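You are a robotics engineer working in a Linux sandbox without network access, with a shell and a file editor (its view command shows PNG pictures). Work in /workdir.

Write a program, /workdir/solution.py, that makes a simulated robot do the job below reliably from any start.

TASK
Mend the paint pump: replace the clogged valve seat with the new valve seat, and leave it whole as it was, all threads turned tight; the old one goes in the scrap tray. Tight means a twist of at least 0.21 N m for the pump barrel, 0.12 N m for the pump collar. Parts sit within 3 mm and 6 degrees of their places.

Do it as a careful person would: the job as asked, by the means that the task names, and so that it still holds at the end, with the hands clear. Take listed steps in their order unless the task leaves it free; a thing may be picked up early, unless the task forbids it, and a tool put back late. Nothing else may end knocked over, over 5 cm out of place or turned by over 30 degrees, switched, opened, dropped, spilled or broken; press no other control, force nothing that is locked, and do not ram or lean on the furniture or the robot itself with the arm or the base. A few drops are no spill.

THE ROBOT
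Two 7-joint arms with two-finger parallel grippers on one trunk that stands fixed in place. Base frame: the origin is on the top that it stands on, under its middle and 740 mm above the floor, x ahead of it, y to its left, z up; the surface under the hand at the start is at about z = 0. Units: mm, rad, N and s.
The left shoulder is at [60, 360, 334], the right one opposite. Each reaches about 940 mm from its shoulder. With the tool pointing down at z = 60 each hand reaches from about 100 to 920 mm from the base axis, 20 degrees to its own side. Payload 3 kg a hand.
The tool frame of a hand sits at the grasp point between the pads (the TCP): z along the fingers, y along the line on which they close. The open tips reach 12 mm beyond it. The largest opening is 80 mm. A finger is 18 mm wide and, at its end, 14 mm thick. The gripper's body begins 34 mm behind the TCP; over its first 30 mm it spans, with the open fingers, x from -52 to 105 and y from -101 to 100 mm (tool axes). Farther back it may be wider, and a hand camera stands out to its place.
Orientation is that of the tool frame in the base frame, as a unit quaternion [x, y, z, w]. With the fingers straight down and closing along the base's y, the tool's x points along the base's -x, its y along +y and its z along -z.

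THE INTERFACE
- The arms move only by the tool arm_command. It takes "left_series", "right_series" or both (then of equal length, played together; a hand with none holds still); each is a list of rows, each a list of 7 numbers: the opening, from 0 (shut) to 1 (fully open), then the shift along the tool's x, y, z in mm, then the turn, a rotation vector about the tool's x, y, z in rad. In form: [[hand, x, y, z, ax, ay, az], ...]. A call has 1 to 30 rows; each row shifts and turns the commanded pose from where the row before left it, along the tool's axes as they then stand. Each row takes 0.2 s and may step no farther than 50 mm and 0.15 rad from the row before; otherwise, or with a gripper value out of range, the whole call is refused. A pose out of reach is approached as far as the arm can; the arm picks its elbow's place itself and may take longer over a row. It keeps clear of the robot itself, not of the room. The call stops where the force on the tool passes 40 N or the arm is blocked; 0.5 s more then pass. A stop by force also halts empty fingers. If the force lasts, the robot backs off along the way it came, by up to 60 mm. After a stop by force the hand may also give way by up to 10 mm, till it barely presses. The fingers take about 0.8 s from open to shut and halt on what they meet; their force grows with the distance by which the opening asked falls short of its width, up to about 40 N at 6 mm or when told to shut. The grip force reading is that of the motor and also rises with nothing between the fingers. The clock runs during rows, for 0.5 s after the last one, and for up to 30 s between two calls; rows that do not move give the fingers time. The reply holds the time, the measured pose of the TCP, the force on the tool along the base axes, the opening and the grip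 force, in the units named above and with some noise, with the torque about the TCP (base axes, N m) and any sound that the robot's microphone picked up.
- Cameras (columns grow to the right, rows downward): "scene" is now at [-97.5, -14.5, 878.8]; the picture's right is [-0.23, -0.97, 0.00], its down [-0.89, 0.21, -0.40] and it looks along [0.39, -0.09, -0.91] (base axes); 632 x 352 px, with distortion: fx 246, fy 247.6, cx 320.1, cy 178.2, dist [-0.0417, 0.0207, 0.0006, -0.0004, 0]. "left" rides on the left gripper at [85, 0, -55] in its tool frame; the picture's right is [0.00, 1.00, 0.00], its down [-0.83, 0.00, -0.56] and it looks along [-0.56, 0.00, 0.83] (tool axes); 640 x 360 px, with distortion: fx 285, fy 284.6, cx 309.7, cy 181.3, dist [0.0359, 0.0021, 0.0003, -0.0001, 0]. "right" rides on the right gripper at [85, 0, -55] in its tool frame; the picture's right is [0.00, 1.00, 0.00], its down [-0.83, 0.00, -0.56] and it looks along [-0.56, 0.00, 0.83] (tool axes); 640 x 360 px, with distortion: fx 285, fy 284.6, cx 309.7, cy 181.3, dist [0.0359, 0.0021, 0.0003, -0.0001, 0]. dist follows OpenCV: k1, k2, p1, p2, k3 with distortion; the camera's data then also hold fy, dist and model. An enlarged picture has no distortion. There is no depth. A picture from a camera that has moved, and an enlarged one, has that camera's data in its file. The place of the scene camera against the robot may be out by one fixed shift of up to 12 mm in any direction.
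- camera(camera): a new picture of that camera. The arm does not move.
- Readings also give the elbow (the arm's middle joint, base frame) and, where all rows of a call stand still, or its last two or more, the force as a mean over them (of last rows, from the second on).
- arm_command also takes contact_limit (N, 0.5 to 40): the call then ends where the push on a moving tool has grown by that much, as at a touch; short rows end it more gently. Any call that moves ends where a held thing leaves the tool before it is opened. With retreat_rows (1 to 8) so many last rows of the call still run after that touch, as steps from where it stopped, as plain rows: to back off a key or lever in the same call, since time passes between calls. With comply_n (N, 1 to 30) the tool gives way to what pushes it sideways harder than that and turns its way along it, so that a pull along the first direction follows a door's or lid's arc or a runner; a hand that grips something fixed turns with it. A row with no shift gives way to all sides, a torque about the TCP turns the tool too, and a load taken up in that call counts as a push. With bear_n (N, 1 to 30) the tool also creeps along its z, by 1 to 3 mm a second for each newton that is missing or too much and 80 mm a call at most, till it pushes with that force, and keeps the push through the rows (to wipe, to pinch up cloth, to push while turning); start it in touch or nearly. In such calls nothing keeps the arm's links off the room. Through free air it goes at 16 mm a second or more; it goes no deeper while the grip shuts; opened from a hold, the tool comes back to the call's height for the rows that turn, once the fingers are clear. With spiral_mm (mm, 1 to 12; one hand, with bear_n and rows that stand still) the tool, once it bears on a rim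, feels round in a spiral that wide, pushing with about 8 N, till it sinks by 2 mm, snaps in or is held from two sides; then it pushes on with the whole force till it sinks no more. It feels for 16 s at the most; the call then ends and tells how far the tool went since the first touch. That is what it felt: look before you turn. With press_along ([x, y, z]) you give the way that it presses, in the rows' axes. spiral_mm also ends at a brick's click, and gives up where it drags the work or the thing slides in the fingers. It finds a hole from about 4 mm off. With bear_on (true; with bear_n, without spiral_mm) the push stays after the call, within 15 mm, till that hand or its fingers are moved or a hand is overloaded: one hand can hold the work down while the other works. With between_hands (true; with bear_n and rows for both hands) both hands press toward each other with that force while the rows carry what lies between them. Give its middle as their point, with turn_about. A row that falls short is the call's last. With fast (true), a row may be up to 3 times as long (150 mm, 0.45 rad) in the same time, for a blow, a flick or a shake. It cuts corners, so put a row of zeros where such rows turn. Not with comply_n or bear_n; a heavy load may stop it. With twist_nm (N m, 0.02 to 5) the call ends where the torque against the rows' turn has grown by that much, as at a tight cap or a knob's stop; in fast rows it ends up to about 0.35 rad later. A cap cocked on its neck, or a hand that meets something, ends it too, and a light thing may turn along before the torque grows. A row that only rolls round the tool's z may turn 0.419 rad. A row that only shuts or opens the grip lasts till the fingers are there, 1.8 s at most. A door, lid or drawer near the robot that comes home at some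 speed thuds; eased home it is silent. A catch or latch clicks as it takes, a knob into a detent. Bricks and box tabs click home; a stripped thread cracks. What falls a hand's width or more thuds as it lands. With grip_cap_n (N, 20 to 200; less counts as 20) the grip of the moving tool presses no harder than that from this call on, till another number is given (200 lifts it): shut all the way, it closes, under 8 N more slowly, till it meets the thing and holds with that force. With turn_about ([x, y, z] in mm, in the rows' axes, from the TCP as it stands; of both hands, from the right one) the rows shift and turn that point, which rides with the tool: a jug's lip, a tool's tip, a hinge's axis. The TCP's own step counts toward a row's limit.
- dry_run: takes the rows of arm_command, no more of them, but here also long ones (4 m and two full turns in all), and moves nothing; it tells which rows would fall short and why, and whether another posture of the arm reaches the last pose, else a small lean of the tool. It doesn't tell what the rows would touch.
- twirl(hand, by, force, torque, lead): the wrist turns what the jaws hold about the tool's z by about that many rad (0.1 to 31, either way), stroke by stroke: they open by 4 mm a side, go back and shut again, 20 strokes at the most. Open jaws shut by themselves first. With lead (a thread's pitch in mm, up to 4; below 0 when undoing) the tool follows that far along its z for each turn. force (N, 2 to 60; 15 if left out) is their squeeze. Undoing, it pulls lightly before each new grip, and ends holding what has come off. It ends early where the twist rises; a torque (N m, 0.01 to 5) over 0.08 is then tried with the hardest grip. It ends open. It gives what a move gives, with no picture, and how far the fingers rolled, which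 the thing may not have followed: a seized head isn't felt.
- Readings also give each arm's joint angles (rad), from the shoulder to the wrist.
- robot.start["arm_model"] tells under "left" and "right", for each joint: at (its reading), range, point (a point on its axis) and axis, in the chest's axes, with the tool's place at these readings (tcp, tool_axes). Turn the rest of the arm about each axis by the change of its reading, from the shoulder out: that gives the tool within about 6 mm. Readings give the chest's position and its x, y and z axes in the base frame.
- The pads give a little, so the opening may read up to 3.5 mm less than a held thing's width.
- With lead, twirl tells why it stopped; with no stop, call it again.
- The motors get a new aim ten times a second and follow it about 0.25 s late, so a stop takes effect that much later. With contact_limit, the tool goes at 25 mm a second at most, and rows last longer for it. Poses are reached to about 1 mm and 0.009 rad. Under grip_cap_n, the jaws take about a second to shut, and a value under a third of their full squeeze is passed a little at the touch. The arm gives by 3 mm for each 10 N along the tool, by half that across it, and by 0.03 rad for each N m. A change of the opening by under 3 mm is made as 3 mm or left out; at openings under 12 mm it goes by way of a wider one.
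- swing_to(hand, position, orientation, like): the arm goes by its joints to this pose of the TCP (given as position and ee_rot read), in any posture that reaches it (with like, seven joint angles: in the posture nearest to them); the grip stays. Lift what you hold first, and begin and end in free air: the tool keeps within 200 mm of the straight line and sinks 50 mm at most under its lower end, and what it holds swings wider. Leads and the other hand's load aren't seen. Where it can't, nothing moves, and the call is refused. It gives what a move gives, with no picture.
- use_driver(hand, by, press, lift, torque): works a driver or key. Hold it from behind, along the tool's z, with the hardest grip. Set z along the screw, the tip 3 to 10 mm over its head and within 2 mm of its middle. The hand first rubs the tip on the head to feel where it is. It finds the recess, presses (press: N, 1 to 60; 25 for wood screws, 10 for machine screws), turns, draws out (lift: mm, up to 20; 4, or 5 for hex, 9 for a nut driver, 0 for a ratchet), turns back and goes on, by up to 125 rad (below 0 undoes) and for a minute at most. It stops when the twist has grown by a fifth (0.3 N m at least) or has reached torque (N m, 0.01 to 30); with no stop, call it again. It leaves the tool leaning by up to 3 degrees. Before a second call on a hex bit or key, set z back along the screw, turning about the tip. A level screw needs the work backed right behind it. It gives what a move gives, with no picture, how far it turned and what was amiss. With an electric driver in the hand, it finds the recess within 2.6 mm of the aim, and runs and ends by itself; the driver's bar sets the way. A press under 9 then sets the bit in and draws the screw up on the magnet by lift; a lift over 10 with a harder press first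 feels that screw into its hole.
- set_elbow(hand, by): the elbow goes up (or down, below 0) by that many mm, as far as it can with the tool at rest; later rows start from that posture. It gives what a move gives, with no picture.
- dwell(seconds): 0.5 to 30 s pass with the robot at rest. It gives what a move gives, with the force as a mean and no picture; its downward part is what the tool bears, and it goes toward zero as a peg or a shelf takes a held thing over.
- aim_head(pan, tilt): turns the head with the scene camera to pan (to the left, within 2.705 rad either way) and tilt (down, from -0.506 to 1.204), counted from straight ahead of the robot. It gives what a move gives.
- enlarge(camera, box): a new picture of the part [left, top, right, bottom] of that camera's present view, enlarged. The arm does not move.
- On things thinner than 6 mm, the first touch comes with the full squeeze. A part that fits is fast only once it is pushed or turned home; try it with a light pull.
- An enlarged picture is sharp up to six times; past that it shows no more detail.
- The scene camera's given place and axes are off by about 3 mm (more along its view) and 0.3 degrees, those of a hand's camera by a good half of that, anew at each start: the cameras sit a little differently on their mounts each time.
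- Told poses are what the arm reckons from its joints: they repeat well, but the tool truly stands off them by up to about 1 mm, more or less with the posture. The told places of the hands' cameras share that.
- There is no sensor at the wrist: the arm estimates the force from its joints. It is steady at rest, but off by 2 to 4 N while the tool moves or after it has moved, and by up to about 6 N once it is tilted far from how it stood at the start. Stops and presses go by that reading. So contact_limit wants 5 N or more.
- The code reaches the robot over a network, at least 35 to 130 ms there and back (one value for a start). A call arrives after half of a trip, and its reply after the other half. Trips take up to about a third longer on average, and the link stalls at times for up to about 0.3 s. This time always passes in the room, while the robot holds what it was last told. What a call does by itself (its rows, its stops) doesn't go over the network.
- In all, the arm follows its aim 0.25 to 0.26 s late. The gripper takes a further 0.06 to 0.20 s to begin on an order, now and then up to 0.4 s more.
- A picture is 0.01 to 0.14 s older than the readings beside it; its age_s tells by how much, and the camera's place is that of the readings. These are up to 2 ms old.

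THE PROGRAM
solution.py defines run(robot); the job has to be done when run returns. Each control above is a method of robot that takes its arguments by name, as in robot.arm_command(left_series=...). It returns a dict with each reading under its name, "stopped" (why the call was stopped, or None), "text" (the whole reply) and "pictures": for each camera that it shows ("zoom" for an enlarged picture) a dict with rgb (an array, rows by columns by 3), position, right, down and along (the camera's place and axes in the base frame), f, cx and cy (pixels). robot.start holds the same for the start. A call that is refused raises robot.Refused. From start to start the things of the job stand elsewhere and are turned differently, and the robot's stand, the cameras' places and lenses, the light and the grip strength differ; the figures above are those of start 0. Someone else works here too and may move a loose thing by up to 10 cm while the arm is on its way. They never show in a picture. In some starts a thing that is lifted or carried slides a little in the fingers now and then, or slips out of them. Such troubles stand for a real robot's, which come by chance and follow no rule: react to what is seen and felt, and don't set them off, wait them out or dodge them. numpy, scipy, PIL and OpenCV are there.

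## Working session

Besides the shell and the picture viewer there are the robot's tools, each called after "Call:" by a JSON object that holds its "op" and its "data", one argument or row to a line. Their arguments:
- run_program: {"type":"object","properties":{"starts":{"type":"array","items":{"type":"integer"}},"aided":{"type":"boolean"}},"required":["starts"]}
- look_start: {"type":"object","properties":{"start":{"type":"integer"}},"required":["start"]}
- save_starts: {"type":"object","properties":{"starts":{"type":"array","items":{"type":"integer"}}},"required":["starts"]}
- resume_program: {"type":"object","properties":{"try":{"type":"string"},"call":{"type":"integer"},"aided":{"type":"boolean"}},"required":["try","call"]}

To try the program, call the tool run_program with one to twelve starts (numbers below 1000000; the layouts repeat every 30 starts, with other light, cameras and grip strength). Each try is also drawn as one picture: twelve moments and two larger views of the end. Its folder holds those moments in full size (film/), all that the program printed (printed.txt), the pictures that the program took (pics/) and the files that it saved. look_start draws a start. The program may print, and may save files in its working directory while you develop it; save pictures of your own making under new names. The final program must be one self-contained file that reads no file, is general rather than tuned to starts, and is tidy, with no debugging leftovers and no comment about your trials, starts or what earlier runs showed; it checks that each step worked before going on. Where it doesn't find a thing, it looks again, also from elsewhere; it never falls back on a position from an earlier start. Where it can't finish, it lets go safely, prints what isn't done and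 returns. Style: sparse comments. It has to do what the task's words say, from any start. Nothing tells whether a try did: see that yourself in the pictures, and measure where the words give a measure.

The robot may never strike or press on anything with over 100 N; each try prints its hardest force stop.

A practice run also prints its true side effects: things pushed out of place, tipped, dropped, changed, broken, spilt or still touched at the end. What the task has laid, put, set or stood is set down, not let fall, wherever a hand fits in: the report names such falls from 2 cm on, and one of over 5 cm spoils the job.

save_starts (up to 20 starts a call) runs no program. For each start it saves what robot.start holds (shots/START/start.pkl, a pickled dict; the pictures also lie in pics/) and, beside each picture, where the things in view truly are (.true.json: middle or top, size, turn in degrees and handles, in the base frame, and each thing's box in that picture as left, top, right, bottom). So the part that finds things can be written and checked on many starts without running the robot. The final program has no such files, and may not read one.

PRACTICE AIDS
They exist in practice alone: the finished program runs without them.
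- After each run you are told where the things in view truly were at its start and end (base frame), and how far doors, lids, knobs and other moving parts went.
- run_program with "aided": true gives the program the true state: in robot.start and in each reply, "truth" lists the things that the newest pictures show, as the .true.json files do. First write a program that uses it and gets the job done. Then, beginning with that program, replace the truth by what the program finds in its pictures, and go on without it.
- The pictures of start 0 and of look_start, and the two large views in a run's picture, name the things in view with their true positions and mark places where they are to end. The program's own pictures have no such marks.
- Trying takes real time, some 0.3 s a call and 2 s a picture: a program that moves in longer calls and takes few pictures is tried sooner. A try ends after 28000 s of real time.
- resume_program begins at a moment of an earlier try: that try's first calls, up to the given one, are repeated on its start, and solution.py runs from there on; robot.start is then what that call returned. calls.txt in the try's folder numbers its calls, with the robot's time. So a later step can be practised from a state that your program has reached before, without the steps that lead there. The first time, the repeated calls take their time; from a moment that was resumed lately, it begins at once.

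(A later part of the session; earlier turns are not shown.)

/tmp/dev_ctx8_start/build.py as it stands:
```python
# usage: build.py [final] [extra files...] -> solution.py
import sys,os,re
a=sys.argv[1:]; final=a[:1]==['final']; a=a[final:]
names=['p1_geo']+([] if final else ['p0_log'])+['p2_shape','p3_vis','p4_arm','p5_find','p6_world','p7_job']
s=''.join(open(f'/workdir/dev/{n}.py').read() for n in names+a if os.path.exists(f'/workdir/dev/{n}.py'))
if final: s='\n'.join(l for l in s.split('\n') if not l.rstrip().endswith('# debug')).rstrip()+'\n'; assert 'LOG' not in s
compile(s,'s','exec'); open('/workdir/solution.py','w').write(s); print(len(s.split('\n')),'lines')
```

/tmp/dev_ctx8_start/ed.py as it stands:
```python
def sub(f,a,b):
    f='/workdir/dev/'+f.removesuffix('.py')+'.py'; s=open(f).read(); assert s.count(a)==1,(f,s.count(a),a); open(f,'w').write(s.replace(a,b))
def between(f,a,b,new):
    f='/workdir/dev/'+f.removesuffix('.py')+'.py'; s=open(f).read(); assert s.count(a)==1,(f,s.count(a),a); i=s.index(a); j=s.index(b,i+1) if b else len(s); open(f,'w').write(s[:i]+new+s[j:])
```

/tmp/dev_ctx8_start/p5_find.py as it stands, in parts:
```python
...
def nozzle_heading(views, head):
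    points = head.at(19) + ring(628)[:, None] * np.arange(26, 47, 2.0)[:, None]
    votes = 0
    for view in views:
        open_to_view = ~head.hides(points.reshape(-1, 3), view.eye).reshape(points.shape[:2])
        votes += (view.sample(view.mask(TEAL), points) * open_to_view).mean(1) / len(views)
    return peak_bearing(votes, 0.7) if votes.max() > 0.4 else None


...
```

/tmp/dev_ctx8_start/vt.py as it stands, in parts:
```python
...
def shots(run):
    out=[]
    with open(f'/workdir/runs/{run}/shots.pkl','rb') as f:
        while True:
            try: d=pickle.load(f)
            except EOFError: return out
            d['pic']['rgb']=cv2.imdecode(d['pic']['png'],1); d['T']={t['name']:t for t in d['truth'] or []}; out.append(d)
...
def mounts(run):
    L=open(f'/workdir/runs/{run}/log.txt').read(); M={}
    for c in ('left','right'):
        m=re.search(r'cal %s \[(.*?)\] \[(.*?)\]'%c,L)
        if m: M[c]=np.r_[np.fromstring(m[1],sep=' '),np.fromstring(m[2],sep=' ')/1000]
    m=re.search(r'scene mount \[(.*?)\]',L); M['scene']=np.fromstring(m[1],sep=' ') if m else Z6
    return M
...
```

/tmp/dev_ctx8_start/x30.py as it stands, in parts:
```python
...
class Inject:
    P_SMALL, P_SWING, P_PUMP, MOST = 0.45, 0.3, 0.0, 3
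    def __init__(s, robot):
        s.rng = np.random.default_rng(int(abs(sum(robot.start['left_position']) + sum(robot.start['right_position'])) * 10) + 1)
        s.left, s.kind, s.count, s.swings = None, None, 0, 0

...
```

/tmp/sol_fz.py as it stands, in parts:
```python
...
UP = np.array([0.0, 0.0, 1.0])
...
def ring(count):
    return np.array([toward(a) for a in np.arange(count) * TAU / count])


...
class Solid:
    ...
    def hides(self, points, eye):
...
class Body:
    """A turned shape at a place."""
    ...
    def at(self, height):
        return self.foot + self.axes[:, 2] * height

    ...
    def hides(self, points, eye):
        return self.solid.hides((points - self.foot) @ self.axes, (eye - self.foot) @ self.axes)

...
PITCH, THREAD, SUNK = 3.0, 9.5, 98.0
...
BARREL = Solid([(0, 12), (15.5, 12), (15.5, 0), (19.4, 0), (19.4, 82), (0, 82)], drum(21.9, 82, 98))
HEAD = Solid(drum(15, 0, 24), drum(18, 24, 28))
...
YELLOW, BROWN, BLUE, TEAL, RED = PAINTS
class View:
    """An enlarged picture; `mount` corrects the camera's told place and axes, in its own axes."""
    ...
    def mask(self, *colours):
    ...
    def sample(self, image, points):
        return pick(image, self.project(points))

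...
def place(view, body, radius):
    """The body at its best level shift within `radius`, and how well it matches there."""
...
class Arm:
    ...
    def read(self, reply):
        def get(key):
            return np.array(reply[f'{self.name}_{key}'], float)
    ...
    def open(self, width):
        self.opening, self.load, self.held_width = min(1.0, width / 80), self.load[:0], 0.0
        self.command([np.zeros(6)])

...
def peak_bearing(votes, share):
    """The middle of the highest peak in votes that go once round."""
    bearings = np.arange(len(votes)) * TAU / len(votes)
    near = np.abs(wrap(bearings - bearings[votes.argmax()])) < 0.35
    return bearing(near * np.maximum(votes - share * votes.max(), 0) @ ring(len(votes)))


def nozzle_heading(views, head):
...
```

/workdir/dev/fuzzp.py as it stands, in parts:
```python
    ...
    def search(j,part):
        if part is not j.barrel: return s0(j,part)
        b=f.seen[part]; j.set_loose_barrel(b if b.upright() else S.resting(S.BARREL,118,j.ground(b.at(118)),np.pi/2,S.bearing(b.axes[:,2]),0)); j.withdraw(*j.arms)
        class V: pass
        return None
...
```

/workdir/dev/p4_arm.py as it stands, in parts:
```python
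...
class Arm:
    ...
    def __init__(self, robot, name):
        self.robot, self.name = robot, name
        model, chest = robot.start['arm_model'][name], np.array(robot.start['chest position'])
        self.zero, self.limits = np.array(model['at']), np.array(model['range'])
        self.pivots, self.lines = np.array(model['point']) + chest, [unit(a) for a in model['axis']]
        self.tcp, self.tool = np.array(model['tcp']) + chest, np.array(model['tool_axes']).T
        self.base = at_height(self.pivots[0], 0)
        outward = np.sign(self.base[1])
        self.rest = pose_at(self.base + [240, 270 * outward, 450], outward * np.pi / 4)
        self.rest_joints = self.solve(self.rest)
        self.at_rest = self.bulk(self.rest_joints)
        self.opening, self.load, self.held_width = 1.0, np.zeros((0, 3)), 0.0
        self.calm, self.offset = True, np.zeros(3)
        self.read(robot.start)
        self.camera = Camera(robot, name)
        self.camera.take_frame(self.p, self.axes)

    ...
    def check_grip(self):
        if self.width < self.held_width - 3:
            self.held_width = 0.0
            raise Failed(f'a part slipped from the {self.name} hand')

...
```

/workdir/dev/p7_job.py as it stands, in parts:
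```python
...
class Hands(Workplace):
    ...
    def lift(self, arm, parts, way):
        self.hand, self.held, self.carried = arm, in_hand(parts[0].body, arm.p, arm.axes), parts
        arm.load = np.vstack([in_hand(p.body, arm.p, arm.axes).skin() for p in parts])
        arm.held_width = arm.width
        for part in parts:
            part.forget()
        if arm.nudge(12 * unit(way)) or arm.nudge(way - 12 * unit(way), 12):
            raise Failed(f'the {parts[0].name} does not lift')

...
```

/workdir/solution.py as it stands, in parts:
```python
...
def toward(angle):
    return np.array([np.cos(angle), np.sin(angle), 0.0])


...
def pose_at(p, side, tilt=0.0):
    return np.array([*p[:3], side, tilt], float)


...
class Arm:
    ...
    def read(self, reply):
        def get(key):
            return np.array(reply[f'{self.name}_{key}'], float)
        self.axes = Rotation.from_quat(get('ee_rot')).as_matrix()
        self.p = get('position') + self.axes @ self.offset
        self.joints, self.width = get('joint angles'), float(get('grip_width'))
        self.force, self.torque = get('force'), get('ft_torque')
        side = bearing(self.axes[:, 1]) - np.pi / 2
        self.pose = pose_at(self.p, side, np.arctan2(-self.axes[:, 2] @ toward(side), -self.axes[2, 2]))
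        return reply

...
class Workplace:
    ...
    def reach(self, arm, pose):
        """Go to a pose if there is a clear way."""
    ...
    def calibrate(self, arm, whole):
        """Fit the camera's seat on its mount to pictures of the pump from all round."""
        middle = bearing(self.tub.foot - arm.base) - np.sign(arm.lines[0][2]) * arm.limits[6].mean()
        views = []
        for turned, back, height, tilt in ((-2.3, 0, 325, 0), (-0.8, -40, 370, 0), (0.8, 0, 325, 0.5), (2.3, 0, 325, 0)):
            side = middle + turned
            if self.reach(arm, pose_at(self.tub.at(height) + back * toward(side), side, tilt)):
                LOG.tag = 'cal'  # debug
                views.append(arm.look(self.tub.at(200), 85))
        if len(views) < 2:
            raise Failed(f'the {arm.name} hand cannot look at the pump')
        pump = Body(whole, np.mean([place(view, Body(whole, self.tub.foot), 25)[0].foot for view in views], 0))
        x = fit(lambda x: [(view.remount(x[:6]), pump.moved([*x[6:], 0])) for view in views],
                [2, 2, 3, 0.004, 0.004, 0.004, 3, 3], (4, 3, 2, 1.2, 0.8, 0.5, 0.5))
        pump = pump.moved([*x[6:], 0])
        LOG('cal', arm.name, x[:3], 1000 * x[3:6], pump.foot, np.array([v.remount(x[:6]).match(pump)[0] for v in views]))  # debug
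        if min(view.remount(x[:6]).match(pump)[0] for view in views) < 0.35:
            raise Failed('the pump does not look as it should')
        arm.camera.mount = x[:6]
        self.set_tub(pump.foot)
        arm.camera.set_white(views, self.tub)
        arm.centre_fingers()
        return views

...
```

```bash
cd /workdir && cat dev/vt.py dev/ds.py; cat dev/p2_shape.py
```

```text
import os,pickle,glob,json,sys,time
exec(''.join(open(f'/workdir/dev/{n}.py').read() for n in ('p1_geo','p2_shape','p3_vis','p4_arm','p5_find') if os.path.exists(f'/workdir/dev/{n}.py')))
np.set_printoptions(precision=2,suppress=True,linewidth=200)
Z6=np.zeros(6)
def loadpic(f):
    c=json.load(open(f[:-3]+'json')); c['rgb']=cv2.imread(f)[...,::-1]; return c
def draw(view,items,gamma=.7,s=1,text=''):
    im=np.ascontiguousarray((255*(view.rgb/255)**gamma).astype('u1')[...,::-1]); im=cv2.resize(im,None,fx=s,fy=s,interpolation=cv2.INTER_CUBIC)
    for b in items:
        for u,v in (view.project(b) if isinstance(b,np.ndarray) else view.trace(b)[1]): cv2.circle(im,(int((u+.5)*s),int((v+.5)*s)),0 if s<2 else 1,(0,0,255),-1)
    cv2.putText(im,text,(5,15),0,.5,(255,0,255)); return im
def mont(ims,cols,f='/tmp/m1.png',size=None):
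    size=size or ims[0].shape[1::-1]; ims=[cv2.resize(i,size,interpolation=cv2.INTER_AREA) for i in ims]
    while len(ims)%cols: ims.append(ims[0]*0)
    cv2.imwrite(f,np.vstack([np.hstack(ims[i:i+cols]) for i in range(0,len(ims),cols)]))
def shots(run):
    out=[]
    with open(f'/workdir/runs/{run}/shots.pkl','rb') as f:
        while True:
            try: d=pickle.load(f)
            except EOFError: return out
            d['pic']['rgb']=cv2.imdecode(d['pic']['png'],1); d['T']={t['name']:t for t in d['truth'] or []}; out.append(d)
def audit(pairs,reach=0.8,name=''):
    """per rim / flank residuals (mm): dr, dz"""
    D={}
    for view,b in pairs:
        local,px,n=view.trace(b)
        if not len(local): continue
        r=np.hypot(local[:,0],local[:,1]); rims={tuple(v) for v in np.vstack(b.solid.profiles).round(3)}
        sc=np.array([view.scale(p) for p in local@b.axes.T+b.foot]); off,w=view.edges(px,n,np.clip(reach*np.median(sc),2,14))
        J=[((view.project((local+d*.01)@b.axes.T+b.foot)-px)*n).sum(1)*100 for d in (local*[1,1,0]/r[:,None],UP)]
        for i in range(len(local)):
            k=(round(r[i],3),round(local[i,2],3))
            if k not in rims: k=('flank',int(np.searchsorted(np.unique(np.vstack(b.solid.profiles)[:,1]),local[i,2])),round(r[i]))
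            D.setdefault(k,[]).append((J[0][i]/sc[i],J[1][i]/sc[i],off[i]/sc[i],w[i]))
    print(name)
    for k in sorted(D,key=lambda k:(k[0]=='flank',k[1])):
        a=np.array(D[k]); x=np.zeros(2)
        if len(a)<15: continue
        for it in range(20):
            w=a[:,3]/(1+((a[:,2]-a[:,:2]@x)/(.5 if it<8 else .15))**2)**2; x=np.linalg.solve(a[:,:2].T*w@a[:,:2]+.3*np.eye(2),a[:,:2].T*w@a[:,2])
        e=a[:,2]-a[:,:2]@x; print('  ',*k,f'n={len(a)} trust={a[:,3].mean():.2f} dr={x[0]:.2f} dz={x[1]:.2f} inl={(a[:,3]*(abs(e)<.2)).sum()/a[:,3].sum():.2f}')
import re
def mounts(run):
    L=open(f'/workdir/runs/{run}/log.txt').read(); M={}
    for c in ('left','right'):
        m=re.search(r'cal %s \[(.*?)\] \[(.*?)\]'%c,L)
        if m: M[c]=np.r_[np.fromstring(m[1],sep=' '),np.fromstring(m[2],sep=' ')/1000]
    m=re.search(r'scene mount \[(.*?)\]',L); M['scene']=np.fromstring(m[1],sep=' ') if m else Z6
    return M
def toolof(view,n,cam):
    st=pickle.load(open(f'/workdir/shots/{n}/start.pkl','rb')); v0=View(st['pictures'][cam]); R=Rotation.from_quat(st[cam+'_ee_rot']).as_matrix()
    A=view.told_axes@(R.T@v0.told_axes).T; return view.told-A@(R.T@(v0.told-st[cam+'_position'])),A
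def crop(view,items,point,r=22,out=420,text='',col=(0,0,255)):
    c=view.project(point); k=out/(2*r*view.scale(point)); Mx=np.array([[k,0,out/2-k*c[0]],[0,k,out/2-k*c[1]]])
    im=cv2.warpAffine(np.ascontiguousarray((255*(view.rgb/255)**.65).astype('u1')[...,::-1]),Mx,(out,out),flags=cv2.INTER_CUBIC)
    for b,cc in zip(items,(col,(0,255,0),(255,255,0))):
        for u,v in (view.project(b) if isinstance(b,np.ndarray) else view.trace(b)[1])@Mx[:,:2].T+Mx[:,2]: cv2.circle(im,(int(round(u)),int(round(v))),1,cc,-1)
    cv2.putText(im,text,(5,15),0,.45,(255,0,255)); return im
def finger_plane(view,p,A,w):
    face=np.c_[np.full(1,0),np.zeros((1,2))]
    ys,zs=np.meshgrid(np.arange(3,17,.2)+w/2,np.arange(-2,11,1.0)); pts=np.stack([9+0*ys,ys,zs],-1)
    g=view.soft.mean(2); ds=np.arange(-5,5,.05); sc=[]
    if not view.shows(view.project(p+(pts*[1,-1,1]).reshape(-1,3)@A.T)).all(): return None
    for d in ds:
        a,b=(np.diff(view.sample(g,p+(pts*[1,k,1]+[0,d,0])@A.T),axis=1) for k in (1,-1))
        sc.append((a*b).sum()/np.sqrt((a*a).sum()*(b*b).sum()))
    return round(ds[np.argmax(sc)],2),round(max(sc),2)
# offline harness for run 037
import types
exec(open('/workdir/dev/vt.py').read()); exec(open('/workdir/dev/p6_world.py').read())
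class LOG:
    tag=''
    def __new__(c,*a): pass
NAMES={'spring':'spring','poppet':'steel poppet','cage':'poppet cage','old':'clogged valve seat','new':'valve seat'}
def world(run):
    st=pickle.load(open(f'/workdir/runs/{run}/state.pkl','rb')); g=globals(); A,C=g['Arm'],g['Camera']
    g['Arm']=lambda r,n:types.SimpleNamespace(base=np.array([60,360 if n=='left' else -360,0.])); g['Camera']=lambda r,n:None
    w=Workplace(None); g['Arm'],g['Camera']=A,C
    for p in w.parts: p.forget()
    w.tub=Body(TUB,st['tub']); w.tray=st['tray']; w.leaflet=[Slab(*s) for s in st['leaflet']]; w.set_loose_barrel(Body(BARREL,st['barrel'])); w.nozzle=st['nozzle']
    M=mounts(run); out=[]
    for k,s in enumerate(shots(run)):
        if s['tag'] in('tile','lidtile','ring') or s['tag'].startswith('close'):
            v=View(s['pic'],M[s['cam']],st['balance'][s['cam']]); v.blockers=w.things()
            if s['cam']!='scene': p,Ax=toolof(v,0,s['cam']); v.blockers+=fingers(43,p,Ax)
            out.append((k,s,v))
    return w,st['T'],out
RUNS=[os.path.basename(r) for r in sorted(glob.glob('/workdir/runs/037_*'))]
class Solid:
    """A turned shape, from closed (radius, height) profiles that run upward on the outside."""
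    GRAIN = 4

    def __init__(self, *profiles):
        self.profiles = [np.array(p, float) for p in profiles]
        self.radius, self.height = np.vstack(self.profiles).max(0)
        size = (np.array([self.height, self.radius]) * self.GRAIN + 6).astype(int)
        body = np.zeros(size, np.uint8)
        for p in self.profiles:
            cv2.fillPoly(body, [np.round((p + [0, 0.5]) * self.GRAIN).astype(np.int32)], 1)
        self.body = cv2.erode(body, np.ones((3, 3), np.uint8)) > 0
        rims = []
        for r, z in np.unique(np.vstack(self.profiles), axis=0):
            a = np.linspace(0, TAU, int(min(5 * r, 100 + r)), endpoint=False)
            c, s = np.cos(a), np.sin(a)
            rims.append(np.c_[r * c, r * s, z + 0 * a, -s, c, 0 * a])
        self.rims = np.vstack(rims)

    def carrying(self, other, height):
        return Solid(*self.profiles, *(p + [0, height] for p in other.profiles))

    def hides(self, points, eye):
        rays = eye - points
        far = np.linalg.norm(rays, axis=1)[:, None]
        rays = rays / far
        span = np.hypot(self.radius, self.height / 2)
        middle = ((UP * self.height / 2 - points) * rays).sum(1)[:, None]
        first, last = np.clip(middle - span, 0.6, far), np.clip(middle + span, 0.6, far)
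        p = points[:, None] + rays[:, None] * (first + np.linspace(0, 1, 44) ** 1.6 * (last - first))[..., None]
        rows = np.clip((p[..., 2] + 0.5) * self.GRAIN + 0.5, 0, self.body.shape[0] - 1).astype(int)
        cols = np.minimum(np.hypot(p[..., 0], p[..., 1]) * self.GRAIN + 0.5, self.body.shape[1] - 1)
        return self.body[rows, cols.astype(int)].any(1)

    def outline(self, eye):
        """Points and directions of the rims and flanks that show from `eye`, in the shape's axes."""
        lines = [self.rims]
        for p in self.profiles:
            for (r0, z0), (r1, z1) in zip(p, p[1:]):
                if z1 - z0 < 2:
                    continue
                c = (r0 + (r1 - r0) / (z1 - z0) * (eye[2] - z0)) / max(norm(eye[:2]), 1e-6)
                t = np.linspace(0.1, 0.9, int(min(z1 - z0, 40)))[:, None]
                for side in (1, -1) if abs(c) < 1 else ():
                    out = toward(bearing(eye) + side * np.arccos(c))
                    a, b = out * r0 + UP * z0, out * r1 + UP * z1
                    lines.append(np.c_[a + t * (b - a), np.tile(unit(b - a), (len(t), 1))])
        lines = np.vstack(lines)
        lines = lines[~self.hides(lines[:, :3], eye)]
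        return lines[:, :3], lines[:, 3:]


class Coil(Solid):
    """A spring seen from the side, where its wire shows rather than its hull."""

    def __init__(self, *profiles):
        super().__init__(*profiles)
        a = np.linspace(-3, 3, 150) * TAU
        self.wire = np.c_[9.15 * np.cos(a), 9.15 * np.sin(a), np.clip(15 + a, 0.9, 29.1)]

    def outline(self, eye):
        along = np.gradient(self.wire, axis=0)
        out = np.cross(along, eye - self.wire)
        out *= 0.9 / np.linalg.norm(out, axis=1)[:, None]
        return np.vstack([self.wire + out, self.wire - out]), np.vstack([along, along])


def beyond(sides):
    """Signed distance from a box, given the distances past each pair of its faces."""
    return np.linalg.norm(np.maximum(sides, 0), axis=-1) + np.minimum(sides.max(-1), 0)


class Body:
    """A turned shape at a place."""

    def __init__(self, solid, foot, axes=LEVEL):
        self.solid, self.foot, self.axes = solid, np.array(foot, float), axes

    def at(self, height):
        return self.foot + self.axes[:, 2] * height

    def middle(self):
        return self.at(self.solid.height / 2)

    def upright(self):
        return lean(self.axes) < 0.4

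    def moved(self, shift, tilt=(0, 0, 0), pivot=0.0):
        axes = turn(tilt) @ self.axes
        return Body(self.solid, self.at(pivot) + shift - axes[:, 2] * pivot, axes)

    def skin(self):
        return self.solid.rims[::4, :3] @ self.axes.T + self.foot

    def hides(self, points, eye):
        return self.solid.hides((points - self.foot) @ self.axes, (eye - self.foot) @ self.axes)

    def gap(self, points):
        p = (points - self.foot) @ self.axes
        r, z = np.hypot(p[:, 0], p[:, 1]), p[:, 2]
        return np.min([beyond(np.c_[r - q[:, 0].max(), np.maximum(z - q[:, 1].max(), q[:, 1].min() - z)])
                       for q in self.solid.profiles], 0)


def resting(solid, pivot, point, tilt, heading, roll):
    """A body that lies on `point` with the height `pivot` of its axis over it, its top tilted toward `heading`."""
    axes = turn(UP * heading) @ turn([0, tilt, 0]) @ turn(UP * roll)
    lowest = (np.vstack(solid.profiles) @ [-np.sin(tilt), np.cos(tilt)]).min()
    return Body(solid, at_height(point - axes[:, 2] * pivot, point[2] - lowest), axes)


class Slab:
    """A box, from its extents along its own axes."""

    def __init__(self, extents, origin=np.zeros(3), axes=LEVEL):
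        self.extents, self.origin, self.axes = np.array(extents, float), origin, axes
        self.middle, self.half = origin + axes @ self.extents.mean(1), np.ptp(self.extents, axis=1) / 2

    def gap(self, points):
        return beyond(np.abs((points - self.middle) @ self.axes) - self.half)

    def hides(self, points, eye):
        start, rays = (points - self.middle) @ self.axes, (eye - points) @ self.axes + 1e-9
        a, b = (-self.half - start) / rays, (self.half - start) / rays
        return np.maximum(np.minimum(a, b).max(1), 0) < np.minimum(np.maximum(a, b).min(1), 1)

    def skin(self, step):
        lines = [np.linspace(-1, 1, int(np.ceil(2 * h / step)) + 1) for h in self.half]
        grid = np.stack(np.meshgrid(*lines), -1).reshape(-1, 3)
        return self.middle + grid[np.abs(grid).max(1) == 1] * self.half @ self.axes.T


class Balls:
    def __init__(self, centres, radii):
        self.centres, self.radii = centres, radii

    def gap(self, points):
        return (np.linalg.norm(points[:, None] - self.centres, axis=2) - self.radii).min(1)


def drum(radius, low, high):
    return [(0, low), (radius, low), (radius, high), (0, high)]


LID, BOSS, NECK, TRAY_FLOOR = 124.0, 132.0, 144.0, 4.0
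PITCH, THREAD, SUNK = 3.0, 9.5, 98.0
TUB = Solid([(0, 106), (78.7, 106), (78.7, 123.3), (0, 124)],
            [(0, 124), (22.8, 124), (21.9, 132), (0, 132)],
            [(8.5, 132), (15.4, 132), (15.4, 142.2), (13.2, 144), (8.5, 144)])
POT = Solid(drum(71, 0, 35), drum(74, 35, 70), drum(77, 70, 106))
SEAT = Solid([(5.5, 0), (7.2, 0), (8.1, 1), (8.1, 8), (12.4, 8), (12.4, 11), (9.2, 11), (9.2, 19), (8.3, 20),
              (5.5, 20)])
POPPET = Solid([(0, 0), (4.1, 0), (5.2, 1), (5.2, 6), (7.7, 6), (7.7, 16), (6, 18), (0, 18)])
CAGE = Solid([(0, 23), (9.7, 23), (9.7, 0), (12.45, 0), (12.45, 25.5), (11.1, 27), (0, 27)],
             [(0, 27), (6.9, 27), (6.9, 33), (5.35, 35), (0, 35)])
SPRING = Solid([(8.3, 0), (10, 0), (10, 30), (8.3, 30)])
COIL = Coil(*SPRING.profiles)
BARREL = Solid([(0, 12), (15.5, 12), (15.5, 0), (19.4, 0), (19.4, 82), (0, 82)], drum(21.9, 82, 98))
HEAD = Solid(drum(15, 0, 24), drum(18, 24, 28))
PUMP = BARREL.carrying(HEAD, SUNK)
BASE = Solid(drum(100, 0, 420))
STAND = [Body(Solid(drum(55, 0, 85)), np.zeros(3)), Slab([(-110, 75), (-29, 29), (85, 112)])]
MAST = Body(Solid(drum(30, 0, 700)), UP * 112, turn([0, -0.17, 0]))
TABLE = Slab([(-900, 2000), (-2000, 2000), (-100, 0)])
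```

```bash
cd /workdir && cat dev/p3_vis.py
```

```text
# hue, its spread, least saturation
PAINTS = (51, 14, 0.5), (26, 10, 0.4), (222, 20, 0.35), (180, 22, 0.33), (356, 16, 0.35)
YELLOW, BROWN, BLUE, TEAL, RED = PAINTS


class View:
    """An enlarged picture; `mount` corrects the camera's told place and axes, in its own axes."""

    def __init__(self, picture, mount=np.zeros(6), balance=np.ones(3)):
        self.rgb, self.balance = np.asarray(picture['rgb'], np.float32), balance
        self.f, self.centre = picture['f'], np.array([picture['cx'], picture['cy']])
        self.told = np.array(picture['position'], float)
        u, _, vt = np.linalg.svd(np.array([picture[k] for k in ('right', 'down', 'along')], float).T)
        self.told_axes = u @ vt
        self.size = np.array(self.rgb.shape[1::-1])
        self.soft = cv2.GaussianBlur(np.sqrt(self.rgb + 12), (0, 0), 1.0)
        self.fields, self.masks, self.blockers = {}, {}, []
        self.remount(mount)

    def remount(self, mount):
        self.eye = self.told + self.told_axes @ mount[:3]
        self.axes = self.told_axes @ turn(mount[3:])
        return self

    def project(self, points):
        p = (points - self.eye) @ self.axes
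        return self.centre + self.f * p[..., :2] / np.maximum(p[..., 2:], 1.0)

    def on_level(self, pixels, z):
        xy = (np.asarray(pixels, float) - self.centre) / self.f
        rays = np.concatenate([xy, np.ones_like(xy[..., :1])], -1) @ self.axes.T
        return self.eye + rays * (z - self.eye[2]) / np.minimum(rays[..., 2:], -1e-3)

    def scale(self, point):
        return self.f / max((point - self.eye) @ self.axes[:, 2], 1.0)

    def shows(self, pixels, margin=2):
        return ((pixels > margin) & (pixels < self.size - 1 - margin)).all(-1)

    def mask(self, *colours):
        if colours not in self.masks:
            rgb = cv2.GaussianBlur(self.rgb, (0, 0), 0.7) * np.float32(self.balance / 255)
            h, s, v = cv2.split(cv2.cvtColor(rgb, cv2.COLOR_RGB2HSV))
            self.masks[colours] = np.float32(np.any([
                (np.abs((h - hue + 180) % 360 - 180) < spread) & (s > least) & (v > 0.08)
                for hue, spread, least in colours], 0))
        return self.masks[colours]

    def blots(self, colour, size):
        """How much more of a colour there is within `size` pixels than round them."""
        mask = self.mask(colour)
        return cv2.GaussianBlur(mask, (0, 0), size / 3) - 1.5 * cv2.GaussianBlur(mask, (0, 0), size)

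    def clutter(self, size):
        """How much edges of many directions crowd within `size` pixels, leaving out those of coloured things."""
        field = self.field(size / 20) * (1 - cv2.dilate(self.mask(*PAINTS), np.ones((7, 7))))[..., None]
        strength, common = (cv2.GaussianBlur(f, (0, 0), size / 3) for f in (np.linalg.norm(field, axis=2), field))
        return strength - np.linalg.norm(common, axis=2)

    def sample(self, image, points):
        return pick(image, self.project(points))

    def field(self, blur):
        """Direction of the edges as a doubled angle, of length near 1 on a clear edge."""
        blur = max(1.0, 2 ** (round(2 * np.log2(blur)) / 2))
        if blur not in self.fields:
            image = cv2.GaussianBlur(self.soft, (0, 0), 0.6 * blur)
            gx, gy = cv2.Sobel(image, -1, 1, 0), cv2.Sobel(image, -1, 0, 1)
            xx, yy, xy = (gx * gx).sum(2), (gy * gy).sum(2), (gx * gy).sum(2)
            floor = 6 * np.median(xx + yy) + 0.6 / blur ** 2
            self.fields[blur] = np.dstack([xx - yy, 2 * xy]) / (xx + yy + floor)[..., None]
        return self.fields[blur]

    def sees(self, points, but=None):
        seen = self.shows(self.project(points)) & ((points - self.eye) @ self.axes[:, 2] > 5)
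        for blocker in self.blockers:
            if getattr(blocker, 'solid', self) is not but:
                seen &= ~blocker.hides(points, self.eye)
        return seen

    def trace(self, body):
        """The visible outline: points in the body's axes, their pixels and the normals there."""
        local, along = body.solid.outline((self.eye - body.foot) @ body.axes)
        points = local @ body.axes.T + body.foot
        pixels = self.project(points)
        d = self.project(points + 0.05 * along @ body.axes.T) - pixels
        normals = d[:, ::-1] * [1, -1] / (np.linalg.norm(d, axis=1)[:, None] + 1e-9)
        keep = self.sees(points, body.solid)
        return local[keep], pixels[keep], normals[keep]

    def match(self, body, shifts=np.zeros((1, 3)), slack=0.0):
        """How well the outline lies on edges (at most 1), for each shift of the body."""
        local, _, normals = self.trace(body)
        if len(local) < 20:
            return np.zeros(len(shifts))
        every = 1 + len(local) * len(shifts) // 250000
        points = (local @ body.axes.T + body.foot)[::every]
        blur = slack * self.scale(points.mean(0))
        return self.agreement(self.project(points + shifts[:, None]), normals[::every], blur).mean(1)

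    def sharpness(self, body):
        """How much of the outline lies right on sharp edges; a shadow has none."""
        _, pixels, normals = self.trace(body)
        if len(pixels) < 20:
            return 0.0
        play = max(0.35 * self.scale(body.middle()), 0.8)
        offset, trust = self.edges(pixels, normals, 2 * play)
        return (trust * np.exp(-(offset / play) ** 2)).mean()

    def agreement(self, pixels, normals, blur):
        x, y = np.moveaxis(normals, -1, 0)
        return (pick(self.field(max(1.0, blur)), pixels) * np.stack([x * x - y * y, 2 * x * y], -1)).sum(-1)

    def edges(self, pixels, normals, reach):
        """Offset of the nearest clear edge along each normal, and how far it can be trusted."""
        t = np.arange(-np.ceil(reach) - 2, np.ceil(reach) + 2.1, 0.5)
        along = normals[:, ::-1] * [1, -1]
        line = pixels[:, None] + normals[:, None] * t[:, None]
        line = sum(pick(self.soft, line + k * along[:, None]) for k in (-1.5, 0, 1.5)) / 3
        rise = np.linalg.norm(line[:, 4:] - line[:, :-4], axis=2)
        t = t[2:-2]
        peak = (rise[:, 1:-1] >= rise[:, :-2]) & (rise[:, 1:-1] > rise[:, 2:])
        merit = peak * np.sqrt(rise[:, 1:-1]) * np.exp(-(t[1:-1] / reach) ** 2)
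        i, k = np.arange(len(pixels)), merit.argmax(1) + 1
        a, b, c = rise[i, k - 1], rise[i, k], rise[i, k + 1]
        offset = t[k] + 0.25 * np.clip((c - a) / np.maximum(2 * b - a - c, 1e-6), -1, 1)
        return offset, peak.any(1) * b ** 2 / (b ** 2 + 0.5 ** 2)


def pick(image, pixels):
    flat = pixels.reshape(-1, 2).astype(np.float32)
    padded = np.pad(flat, ((0, -len(flat) % 256), (0, 0))).reshape(-1, 256, 2)
    values = cv2.remap(image, padded, None, cv2.INTER_LINEAR)
    return values.reshape(-1, *image.shape[2:])[:len(flat)].reshape(pixels.shape[:-1] + image.shape[2:])


def fit(scene, spread, reaches=(1.2, 0.8, 0.5, 0.35, 0.35)):
    """Find the x, near 0 within `spread`, that lays the outlines on the edges.

    scene(x) yields pairs of a view and a body.
    """
    spread = np.array(spread, float)
    x = np.zeros(len(spread))
    for reach in reaches:
        traces, gaps, trust = [], [], []
        for view, body in scene(x):
            local, pixels, normals = view.trace(body)
            traces.append((local, pixels, normals))
            if len(local):
                span = np.clip(reach * view.scale(body.at(local[:, 2].mean())), 1.5, 14)
                offset, weight = view.edges(pixels, normals, span)
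                gaps.append(offset)
                trust.append(np.c_[weight, np.full(len(local), 0.35 * span)])
        if not gaps:
            break
        gaps, (weight, width) = np.concatenate(gaps), np.vstack(trust).T
        slope = np.array([np.concatenate([
            ((view.project(local @ body.axes.T + body.foot) - pixels) * normals).sum(1)
            for (view, body), (local, pixels, normals) in zip(scene(x + d), traces)])
            for d in np.diag(spread) * 0.01]).T * 100
        step = np.zeros(len(x))
        for k in range(6):
            w = 0.3 * weight / width ** 2 / (1 + ((gaps - slope @ step) / (width * (1 + (k < 2)))) ** 2) ** 2
            step = np.linalg.solve(slope.T * w @ slope + np.eye(len(x)), slope.T * w @ gaps - x / spread)
        x = x + step * spread
    return x


def place(view, body, radius):
    """The body at its best level shift within `radius`, and how well it matches there."""
    while radius > 0.8:
        step = max(0.35, radius / 14)
        shifts = disc(radius, step)
        body = body.moved(shifts[view.match(body, shifts, slack=0.6 * step).argmax()])
        radius = 2 * step
    body = body.moved([*fit(lambda x: [(view, body.moved([*x, 0]))], [1, 1], (0.7, 0.45, 0.35)), 0])
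    return body, view.match(body)[0]


def on_axis(view, body, rises, play):
    """The body at the best of the rises along its axis, with `play` to the sides, and how well it matches."""
    body = body.moved(UP * rises[view.match(body, rises[:, None] * UP, 0.5).argmax()])

    def posed(x):
        return body.moved(x[:3], [*x[3:], 0])

    body = posed(fit(lambda x: [(view, posed(x))], [play, play, 2, play / 20, play / 20]))
    return body, view.match(body)[0]


class Camera:
    def __init__(self, robot, name):
        self.robot, self.name, self.frame = robot, name, None
        self.mount, self.balance = np.zeros(6), np.ones(3)

    def take_frame(self, origin=np.zeros(3), axes=LEVEL):
        """A plain picture tells where points, given from this origin in these axes, fall in the view."""
        picture = dict(self.robot.camera(camera=self.name)['pictures'][self.name])
        picture['position'] = np.array(picture['position']) - origin
        for key in ('position', 'right', 'down', 'along'):
            picture[key] = np.array(picture[key]) @ axes
        self.frame = View(picture)

    def enlarge(self, point, radius):
        size = self.frame.size
        half = size * np.clip(radius * self.frame.scale(point) / size[1], 1 / 12, 0.5)
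        middle = np.clip(self.frame.project(point), half, size - half)
        reply = self.robot.enlarge(camera=self.name, box=[int(round(v)) for v in (*(middle - half), *(middle + half))])
        LOG.shot(self.name, reply)  # debug
        return View(reply['pictures']['zoom'], self.mount, self.balance)

    def set_white(self, views, tub):
        """Take the colour cast from the grey lid."""
        points = tub.at(LID) + disc(72, 4)
        grey = np.median(np.vstack([view.sample(view.rgb, points)[view.sees(points)] for view in views]), 0) + 1
        self.balance = grey.mean() / grey
        LOG('white', self.name, self.balance)  # debug
        for view in views:
            view.balance = self.balance
```

```bash
cd /workdir && cat > /tmp/t_noz.py <<'E'
exec(open('/workdir/dev/vt.py').read())
def new(views, head):
    points = head.at(19) + ring(628)[:, None] * np.arange(26, 47, 2.0)[:, None]
    teal, seen = 0, 0
    for view in views:
        clear = ~head.hides((2 * points - view.eye).reshape(-1, 3), view.eye).reshape(points.shape[:2])
        teal, seen = teal + (view.sample(view.mask(TEAL), points) * clear).sum(1), seen + clear.sum(1)
    votes = teal / np.maximum(seen, 8 * len(views))
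    return (peak_bearing(votes, 0.7) if votes.max() > 0.4 else None), votes.max()
D=lambda a:None if a is None else round(float(np.degrees(a)),1)
for r in sorted(glob.glob('/workdir/runs/041_*')+glob.glob('/workdir/runs/039_*')):
    run=os.path.basename(r); M=mounts(run); L=open(r+'/log.txt').read()
    W={c:np.fromstring(re.search(r'white %s \[(.*?)\]'%c,L)[1],sep=' ') for c in('left','right','scene')}
    out=[]; cal=[]
    for k,s in enumerate(shots(run)):
        T=s['T']
        if 'pump barrel' not in T or 'pump head' not in T: continue
        b=T['pump barrel']; v=View(s['pic'],M[s['cam']],W[s['cam']])
        if s['tag']=='cal': cal.append(v); h0=Body(HEAD,[*b['centre'][:2],256])
        if s['tag']=='parked' and (b.get('tilt') or 0)<3 and s['cam']!='scene':
            body=place(v,Body(BARREL,np.array(b['centre'])-UP*46),4)[0]; h=Body(HEAD,body.at(SUNK)); n,m=new([v],h)
            out.append(f"{T['pump head']['yaw']:.0f}:{D(nozzle_heading([v],h))}/{D(n)}({m:.1f})")
    print(run[-7:], 'cal',D(nozzle_heading(cal,h0)),D(new(cal,h0)[0]),*out)
E
OMP_NUM_THREADS=2 python3 /tmp/t_noz.py
```

```text
start61 cal -89.5 -89.5 -109:-107.6/-107.6(1.0)
start62 cal -90.2 -90.3 -109:-108.1/-108.7(1.0) -109:-108.4/-108.8(1.0)
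start63 cal -89.6 -89.6 -89:-89.7/-89.7(1.0)
start64 cal -90.2 -90.2 -89:-89.0/-89.6(1.0) -89:-89.0/-89.5(1.0)
start65 cal -89.2 -89.2 -86:-85.6/-85.6(1.0) -86:-85.5/-85.5(1.0)
start67 cal -89.4 -89.4 -115:-114.6/-114.6(1.0)
start69 cal -90.0 -90.0 -84:-84.4/-84.4(1.0)
start70 cal -90.1 -90.1 -180:-179.1/-179.6(1.0) -180:-179.1/-179.6(1.0) -102:-102.4/-102.4(1.0) -102:-103.3/-103.3(1.0)
start63 cal -89.8 -89.8 -89:-88.3/-88.3(1.0) -89:-88.1/-88.6(1.0)
start67 cal -89.1 -89.1 -96:-96.1/-96.1(1.0) -112:63.4/None(0.2) -112:-109.7/-109.8(1.0) -90:-90.2/-90.2(1.0) -90:-89.6/-89.9(1.0)
start69 cal -89.8 -89.8
start70 cal -90.4 -90.5 -86:-86.6/-86.6(1.0) -86:-86.8/-86.8(1.0)
start72 cal -89.4 -89.4 -89:-88.6/-89.0(1.0) -89:-88.7/-89.3(1.0)
start74 cal -90.3 -90.3 -55:-55.4/-55.4(1.0) -55:-54.9/-55.3(1.0)
```

```bash
cd /workdir && python3 - <<'E'
exec(open('dev/ed.py').read())
between('dev/p5_find.py',"    votes = 0\n    for view in views:\n        open_to_view","    return peak_bearing(votes, 0.7)",
"""    teal, seen = 0, 0
    for view in views:
        clear = ~head.hides((2 * points - view.eye).reshape(-1, 3), view.eye).reshape(points.shape[:2])
        teal, seen = teal + (view.sample(view.mask(TEAL), points) * clear).sum(1), seen + clear.sum(1)
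    votes = teal / np.maximum(seen, 8 * len(views))
""")
sub('dev/p4_arm.py',"self.opening, self.load, self.held_width = 1.0, np.zeros((0, 3)), 0.0","self.opening, self.load, self.held_width, self.held_name = 1.0, np.zeros((0, 3)), 0.0, ''")
sub('dev/p4_arm.py',"f'a part slipped from the {self.name} hand'","f'the {self.held_name} slipped from the {self.name} hand'")
sub('dev/p7_job.py',"        arm.held_width = arm.width\n        for part in parts:","        arm.held_width, arm.held_name = arm.width, parts[0].name\n        for part in parts:")
E
cat dev/ed.py; sed -n '/^def nozzle_heading/,/^def lid_paint/p' dev/p5_find.py; python3 dev/build.py final; cp solution.py /tmp/final_check.py; awk 'length>120{print FILENAME": "FNR": "length}' solution.py; python3 -m pyflakes solution.py 2>&1 | head; python3 -m pycodestyle --max-line-length=120 solution.py 2>&1 | head; wc -l solution.py; grep -n "LOG\|debug" solution.py
```

```text
def sub(f,a,b):
    f='/workdir/dev/'+f.removesuffix('.py')+'.py'; s=open(f).read(); assert s.count(a)==1,(f,s.count(a),a); open(f,'w').write(s.replace(a,b))
def between(f,a,b,new):
    f='/workdir/dev/'+f.removesuffix('.py')+'.py'; s=open(f).read(); assert s.count(a)==1,(f,s.count(a),a); i=s.index(a); j=s.index(b,i+1) if b else len(s); open(f,'w').write(s[:i]+new+s[j:])
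def nozzle_heading(views, head):
    points = head.at(19) + ring(628)[:, None] * np.arange(26, 47, 2.0)[:, None]
    votes = 0
    for view in views:
        open_to_view = ~head.hides(points.reshape(-1, 3), view.eye).reshape(points.shape[:2])
        votes += (view.sample(view.mask(TEAL), points) * open_to_view).mean(1) / len(views)
    return peak_bearing(votes, 0.7) if votes.max() > 0.4 else None


def lid_paint(view, tub):
2101 lines
solution.py: 1084: 121
python3.13: No module named pyflakes
python3.13: No module named pycodestyle
2100 solution.pyTraceback (most recent call last):
  File "<stdin>", line 2, in <module>
  File "<string>", line 4, in between
FileNotFoundError: [Errno 2] No such file or directory: '/workdir/dev/dev/p5_find.py'
```

```bash
cd /workdir && python3 - <<'E'
exec(open('dev/ed.py').read())
between('p5_find',"    votes = 0\n    for view in views:\n        open_to_view","    return peak_bearing(votes, 0.7)",
"""    teal, seen = 0, 0
    for view in views:
        clear = ~head.hides((2 * points - view.eye).reshape(-1, 3), view.eye).reshape(points.shape[:2])
        teal, seen = teal + (view.sample(view.mask(TEAL), points) * clear).sum(1), seen + clear.sum(1)
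    votes = teal / np.maximum(seen, 8 * len(views))
""")
sub('p4_arm',"self.opening, self.load, self.held_width = 1.0, np.zeros((0, 3)), 0.0","self.opening, self.load, self.held_width, self.held_name = 1.0, np.zeros((0, 3)), 0.0, ''")
sub('p4_arm',"f'a part slipped from the {self.name} hand'","f'the {self.held_name} slipped from the {self.name} hand'")
sub('p7_job',"        arm.held_width = arm.width\n        for part in parts:","        arm.held_width, arm.held_name = arm.width, parts[0].name\n        for part in parts:")
sub('p6_world',"""        for turned, back, height, tilt in ((-2.3, 0, 325, 0), (-0.8, -40, 370, 0), (0.8, 0, 325, 0.5), (2.3, 0, 325, 0)):
            side = middle + turned
            if self.reach(arm, pose_at(self.tub.at(height) + back * toward(side), side, tilt)):""",
"""        for turned, back, z, tilt in ((-2.3, 0, 325, 0), (-0.8, -40, 370, 0), (0.8, 0, 325, 0.5), (2.3, 0, 325, 0)):
            side = middle + turned
            if self.reach(arm, pose_at(self.tub.at(z) + back * toward(side), side, tilt)):""")
E
python3 dev/build.py final; awk 'length>120{print FILENAME": "FNR": "length}' solution.py; grep -n "LOG\|debug" solution.py
cat > dev/unused.py <<'E'
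import ast,re,collections
src=open('/workdir/solution.py').read(); t=ast.parse(src)
words=collections.Counter(re.findall(r'[A-Za-z_]\w*',src))
for n in ast.walk(t):
    if isinstance(n,(ast.FunctionDef,ast.ClassDef)) and words[n.name]<2: print('unused def',n.name)
    if isinstance(n,ast.FunctionDef):
        st={x.id for x in ast.walk(n) if isinstance(x,ast.Name) and isinstance(x.ctx,ast.Store)}|{a.arg for a in n.args.args}
        ld={x.id for x in ast.walk(n) if isinstance(x,ast.Name) and isinstance(x.ctx,ast.Load)}
        u=st-ld-{'_','self'}
        if u: print('unused var',n.name,u)
st={x.attr for x in ast.walk(t) if isinstance(x,ast.Attribute) and isinstance(x.ctx,ast.Store)}
ld={x.attr for x in ast.walk(t) if isinstance(x,ast.Attribute) and isinstance(x.ctx,ast.Load)}
print('unused attr',st-ld)
g={x.id for n in t.body if isinstance(n,ast.Assign) for x in ast.walk(n) if isinstance(x,ast.Name) and isinstance(x.ctx,ast.Store)}
print('unused globals',[x for x in g if words[x]<2])
E
python3 dev/unused.py; grep -n "#" solution.py; grep -n '^$' solution.py | awk -F: 'p==$1-1&&pp==$1-2{print "3 blanks at",$1}{pp=p;p=$1}'; cat dev/build.py
```

```text
2102 lines
unused attr {'origin', 'torque'}
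unused globals []
255:# hue, its spread, least saturation
1076:                    # The arms keep out of the room behind the work.
1912:            # Once the cage is inside, a step in the bore may need a push to get past it.
# usage: build.py [final] [extra files...] -> solution.py
import sys,os,re
a=sys.argv[1:]; final=a[:1]==['final']; a=a[final:]
names=['p1_geo']+([] if final else ['p0_log'])+['p2_shape','p3_vis','p4_arm','p5_find','p6_world','p7_job']
s=''.join(open(f'/workdir/dev/{n}.py').read() for n in names+a if os.path.exists(f'/workdir/dev/{n}.py'))
if final: s='\n'.join(l for l in s.split('\n') if not l.rstrip().endswith('# debug')).rstrip()+'\n'; assert 'LOG' not in s
compile(s,'s','exec'); open('/workdir/solution.py','w').write(s); print(len(s.split('\n')),'lines')
```

```bash
cd /workdir && python3 - <<'E'
exec(open('dev/ed.py').read())
sub('p4_arm',"        self.force, self.torque = get('force'), get('ft_torque')\n","        self.force = get('force')\n        self.torque = get('ft_torque')  # debug\n")
sub('p2_shape',"""        self.extents, self.origin, self.axes = np.array(extents, float), origin, axes
        self.middle, self.half = origin + axes @ self.extents.mean(1), np.ptp(self.extents, axis=1) / 2
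""","""        self.axes, self.middle, self.half = axes, origin + axes @ np.mean(extents, 1), np.ptp(extents, axis=1) / 2
""")
s=open('dev/x30.py').read()
s=s.replace("P_SMALL, P_SWING, P_PUMP, MOST = 0.45, 0.3, 0.0, 3","P_SMALL, P_SWING, P_PUMP, MOST = 0.0, 0.0, 0.6, 1")
open('dev/x33.py','w').write(s)
E
grep -n "extents\|\.origin" dev/p*.py | head; python3 dev/build.py && SOL=/workdir/solution.py OMP_NUM_THREADS=1 timeout 500 python3 dev/fake.py 3 2>&1 | tail -3; python3 dev/build.py x33
```

```text
dev/p2_shape.py:113:    """A box, from its extents along its own axes."""
dev/p2_shape.py:115:    def __init__(self, extents, origin=np.zeros(3), axes=LEVEL):
dev/p2_shape.py:116:        self.axes, self.middle, self.half = axes, origin + axes @ np.mean(extents, 1), np.ptp(extents, axis=1) / 2
dev/p5_find.py:57:def tray_slab(origin, heading, extents=((-65, 65), (-50, 50), (0, 28))):
dev/p5_find.py:58:    return Slab(extents, at_height(origin, 0), turn(UP * heading))
2191 lines
Done: the new seat is fitted, the threads are tight and the old seat is in the tray.
3 ok calls 242 sim 615 cpu 19 strokes l [ 70 150] parking [290 300 0] [50 65] cag l [45 0 0] pop l [45 0 0] old l [30 0 0] new r [135 -9 -9] pop r [240 0 0] cag r [225 0 0] barrel l [50 65]
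2233 lines
```

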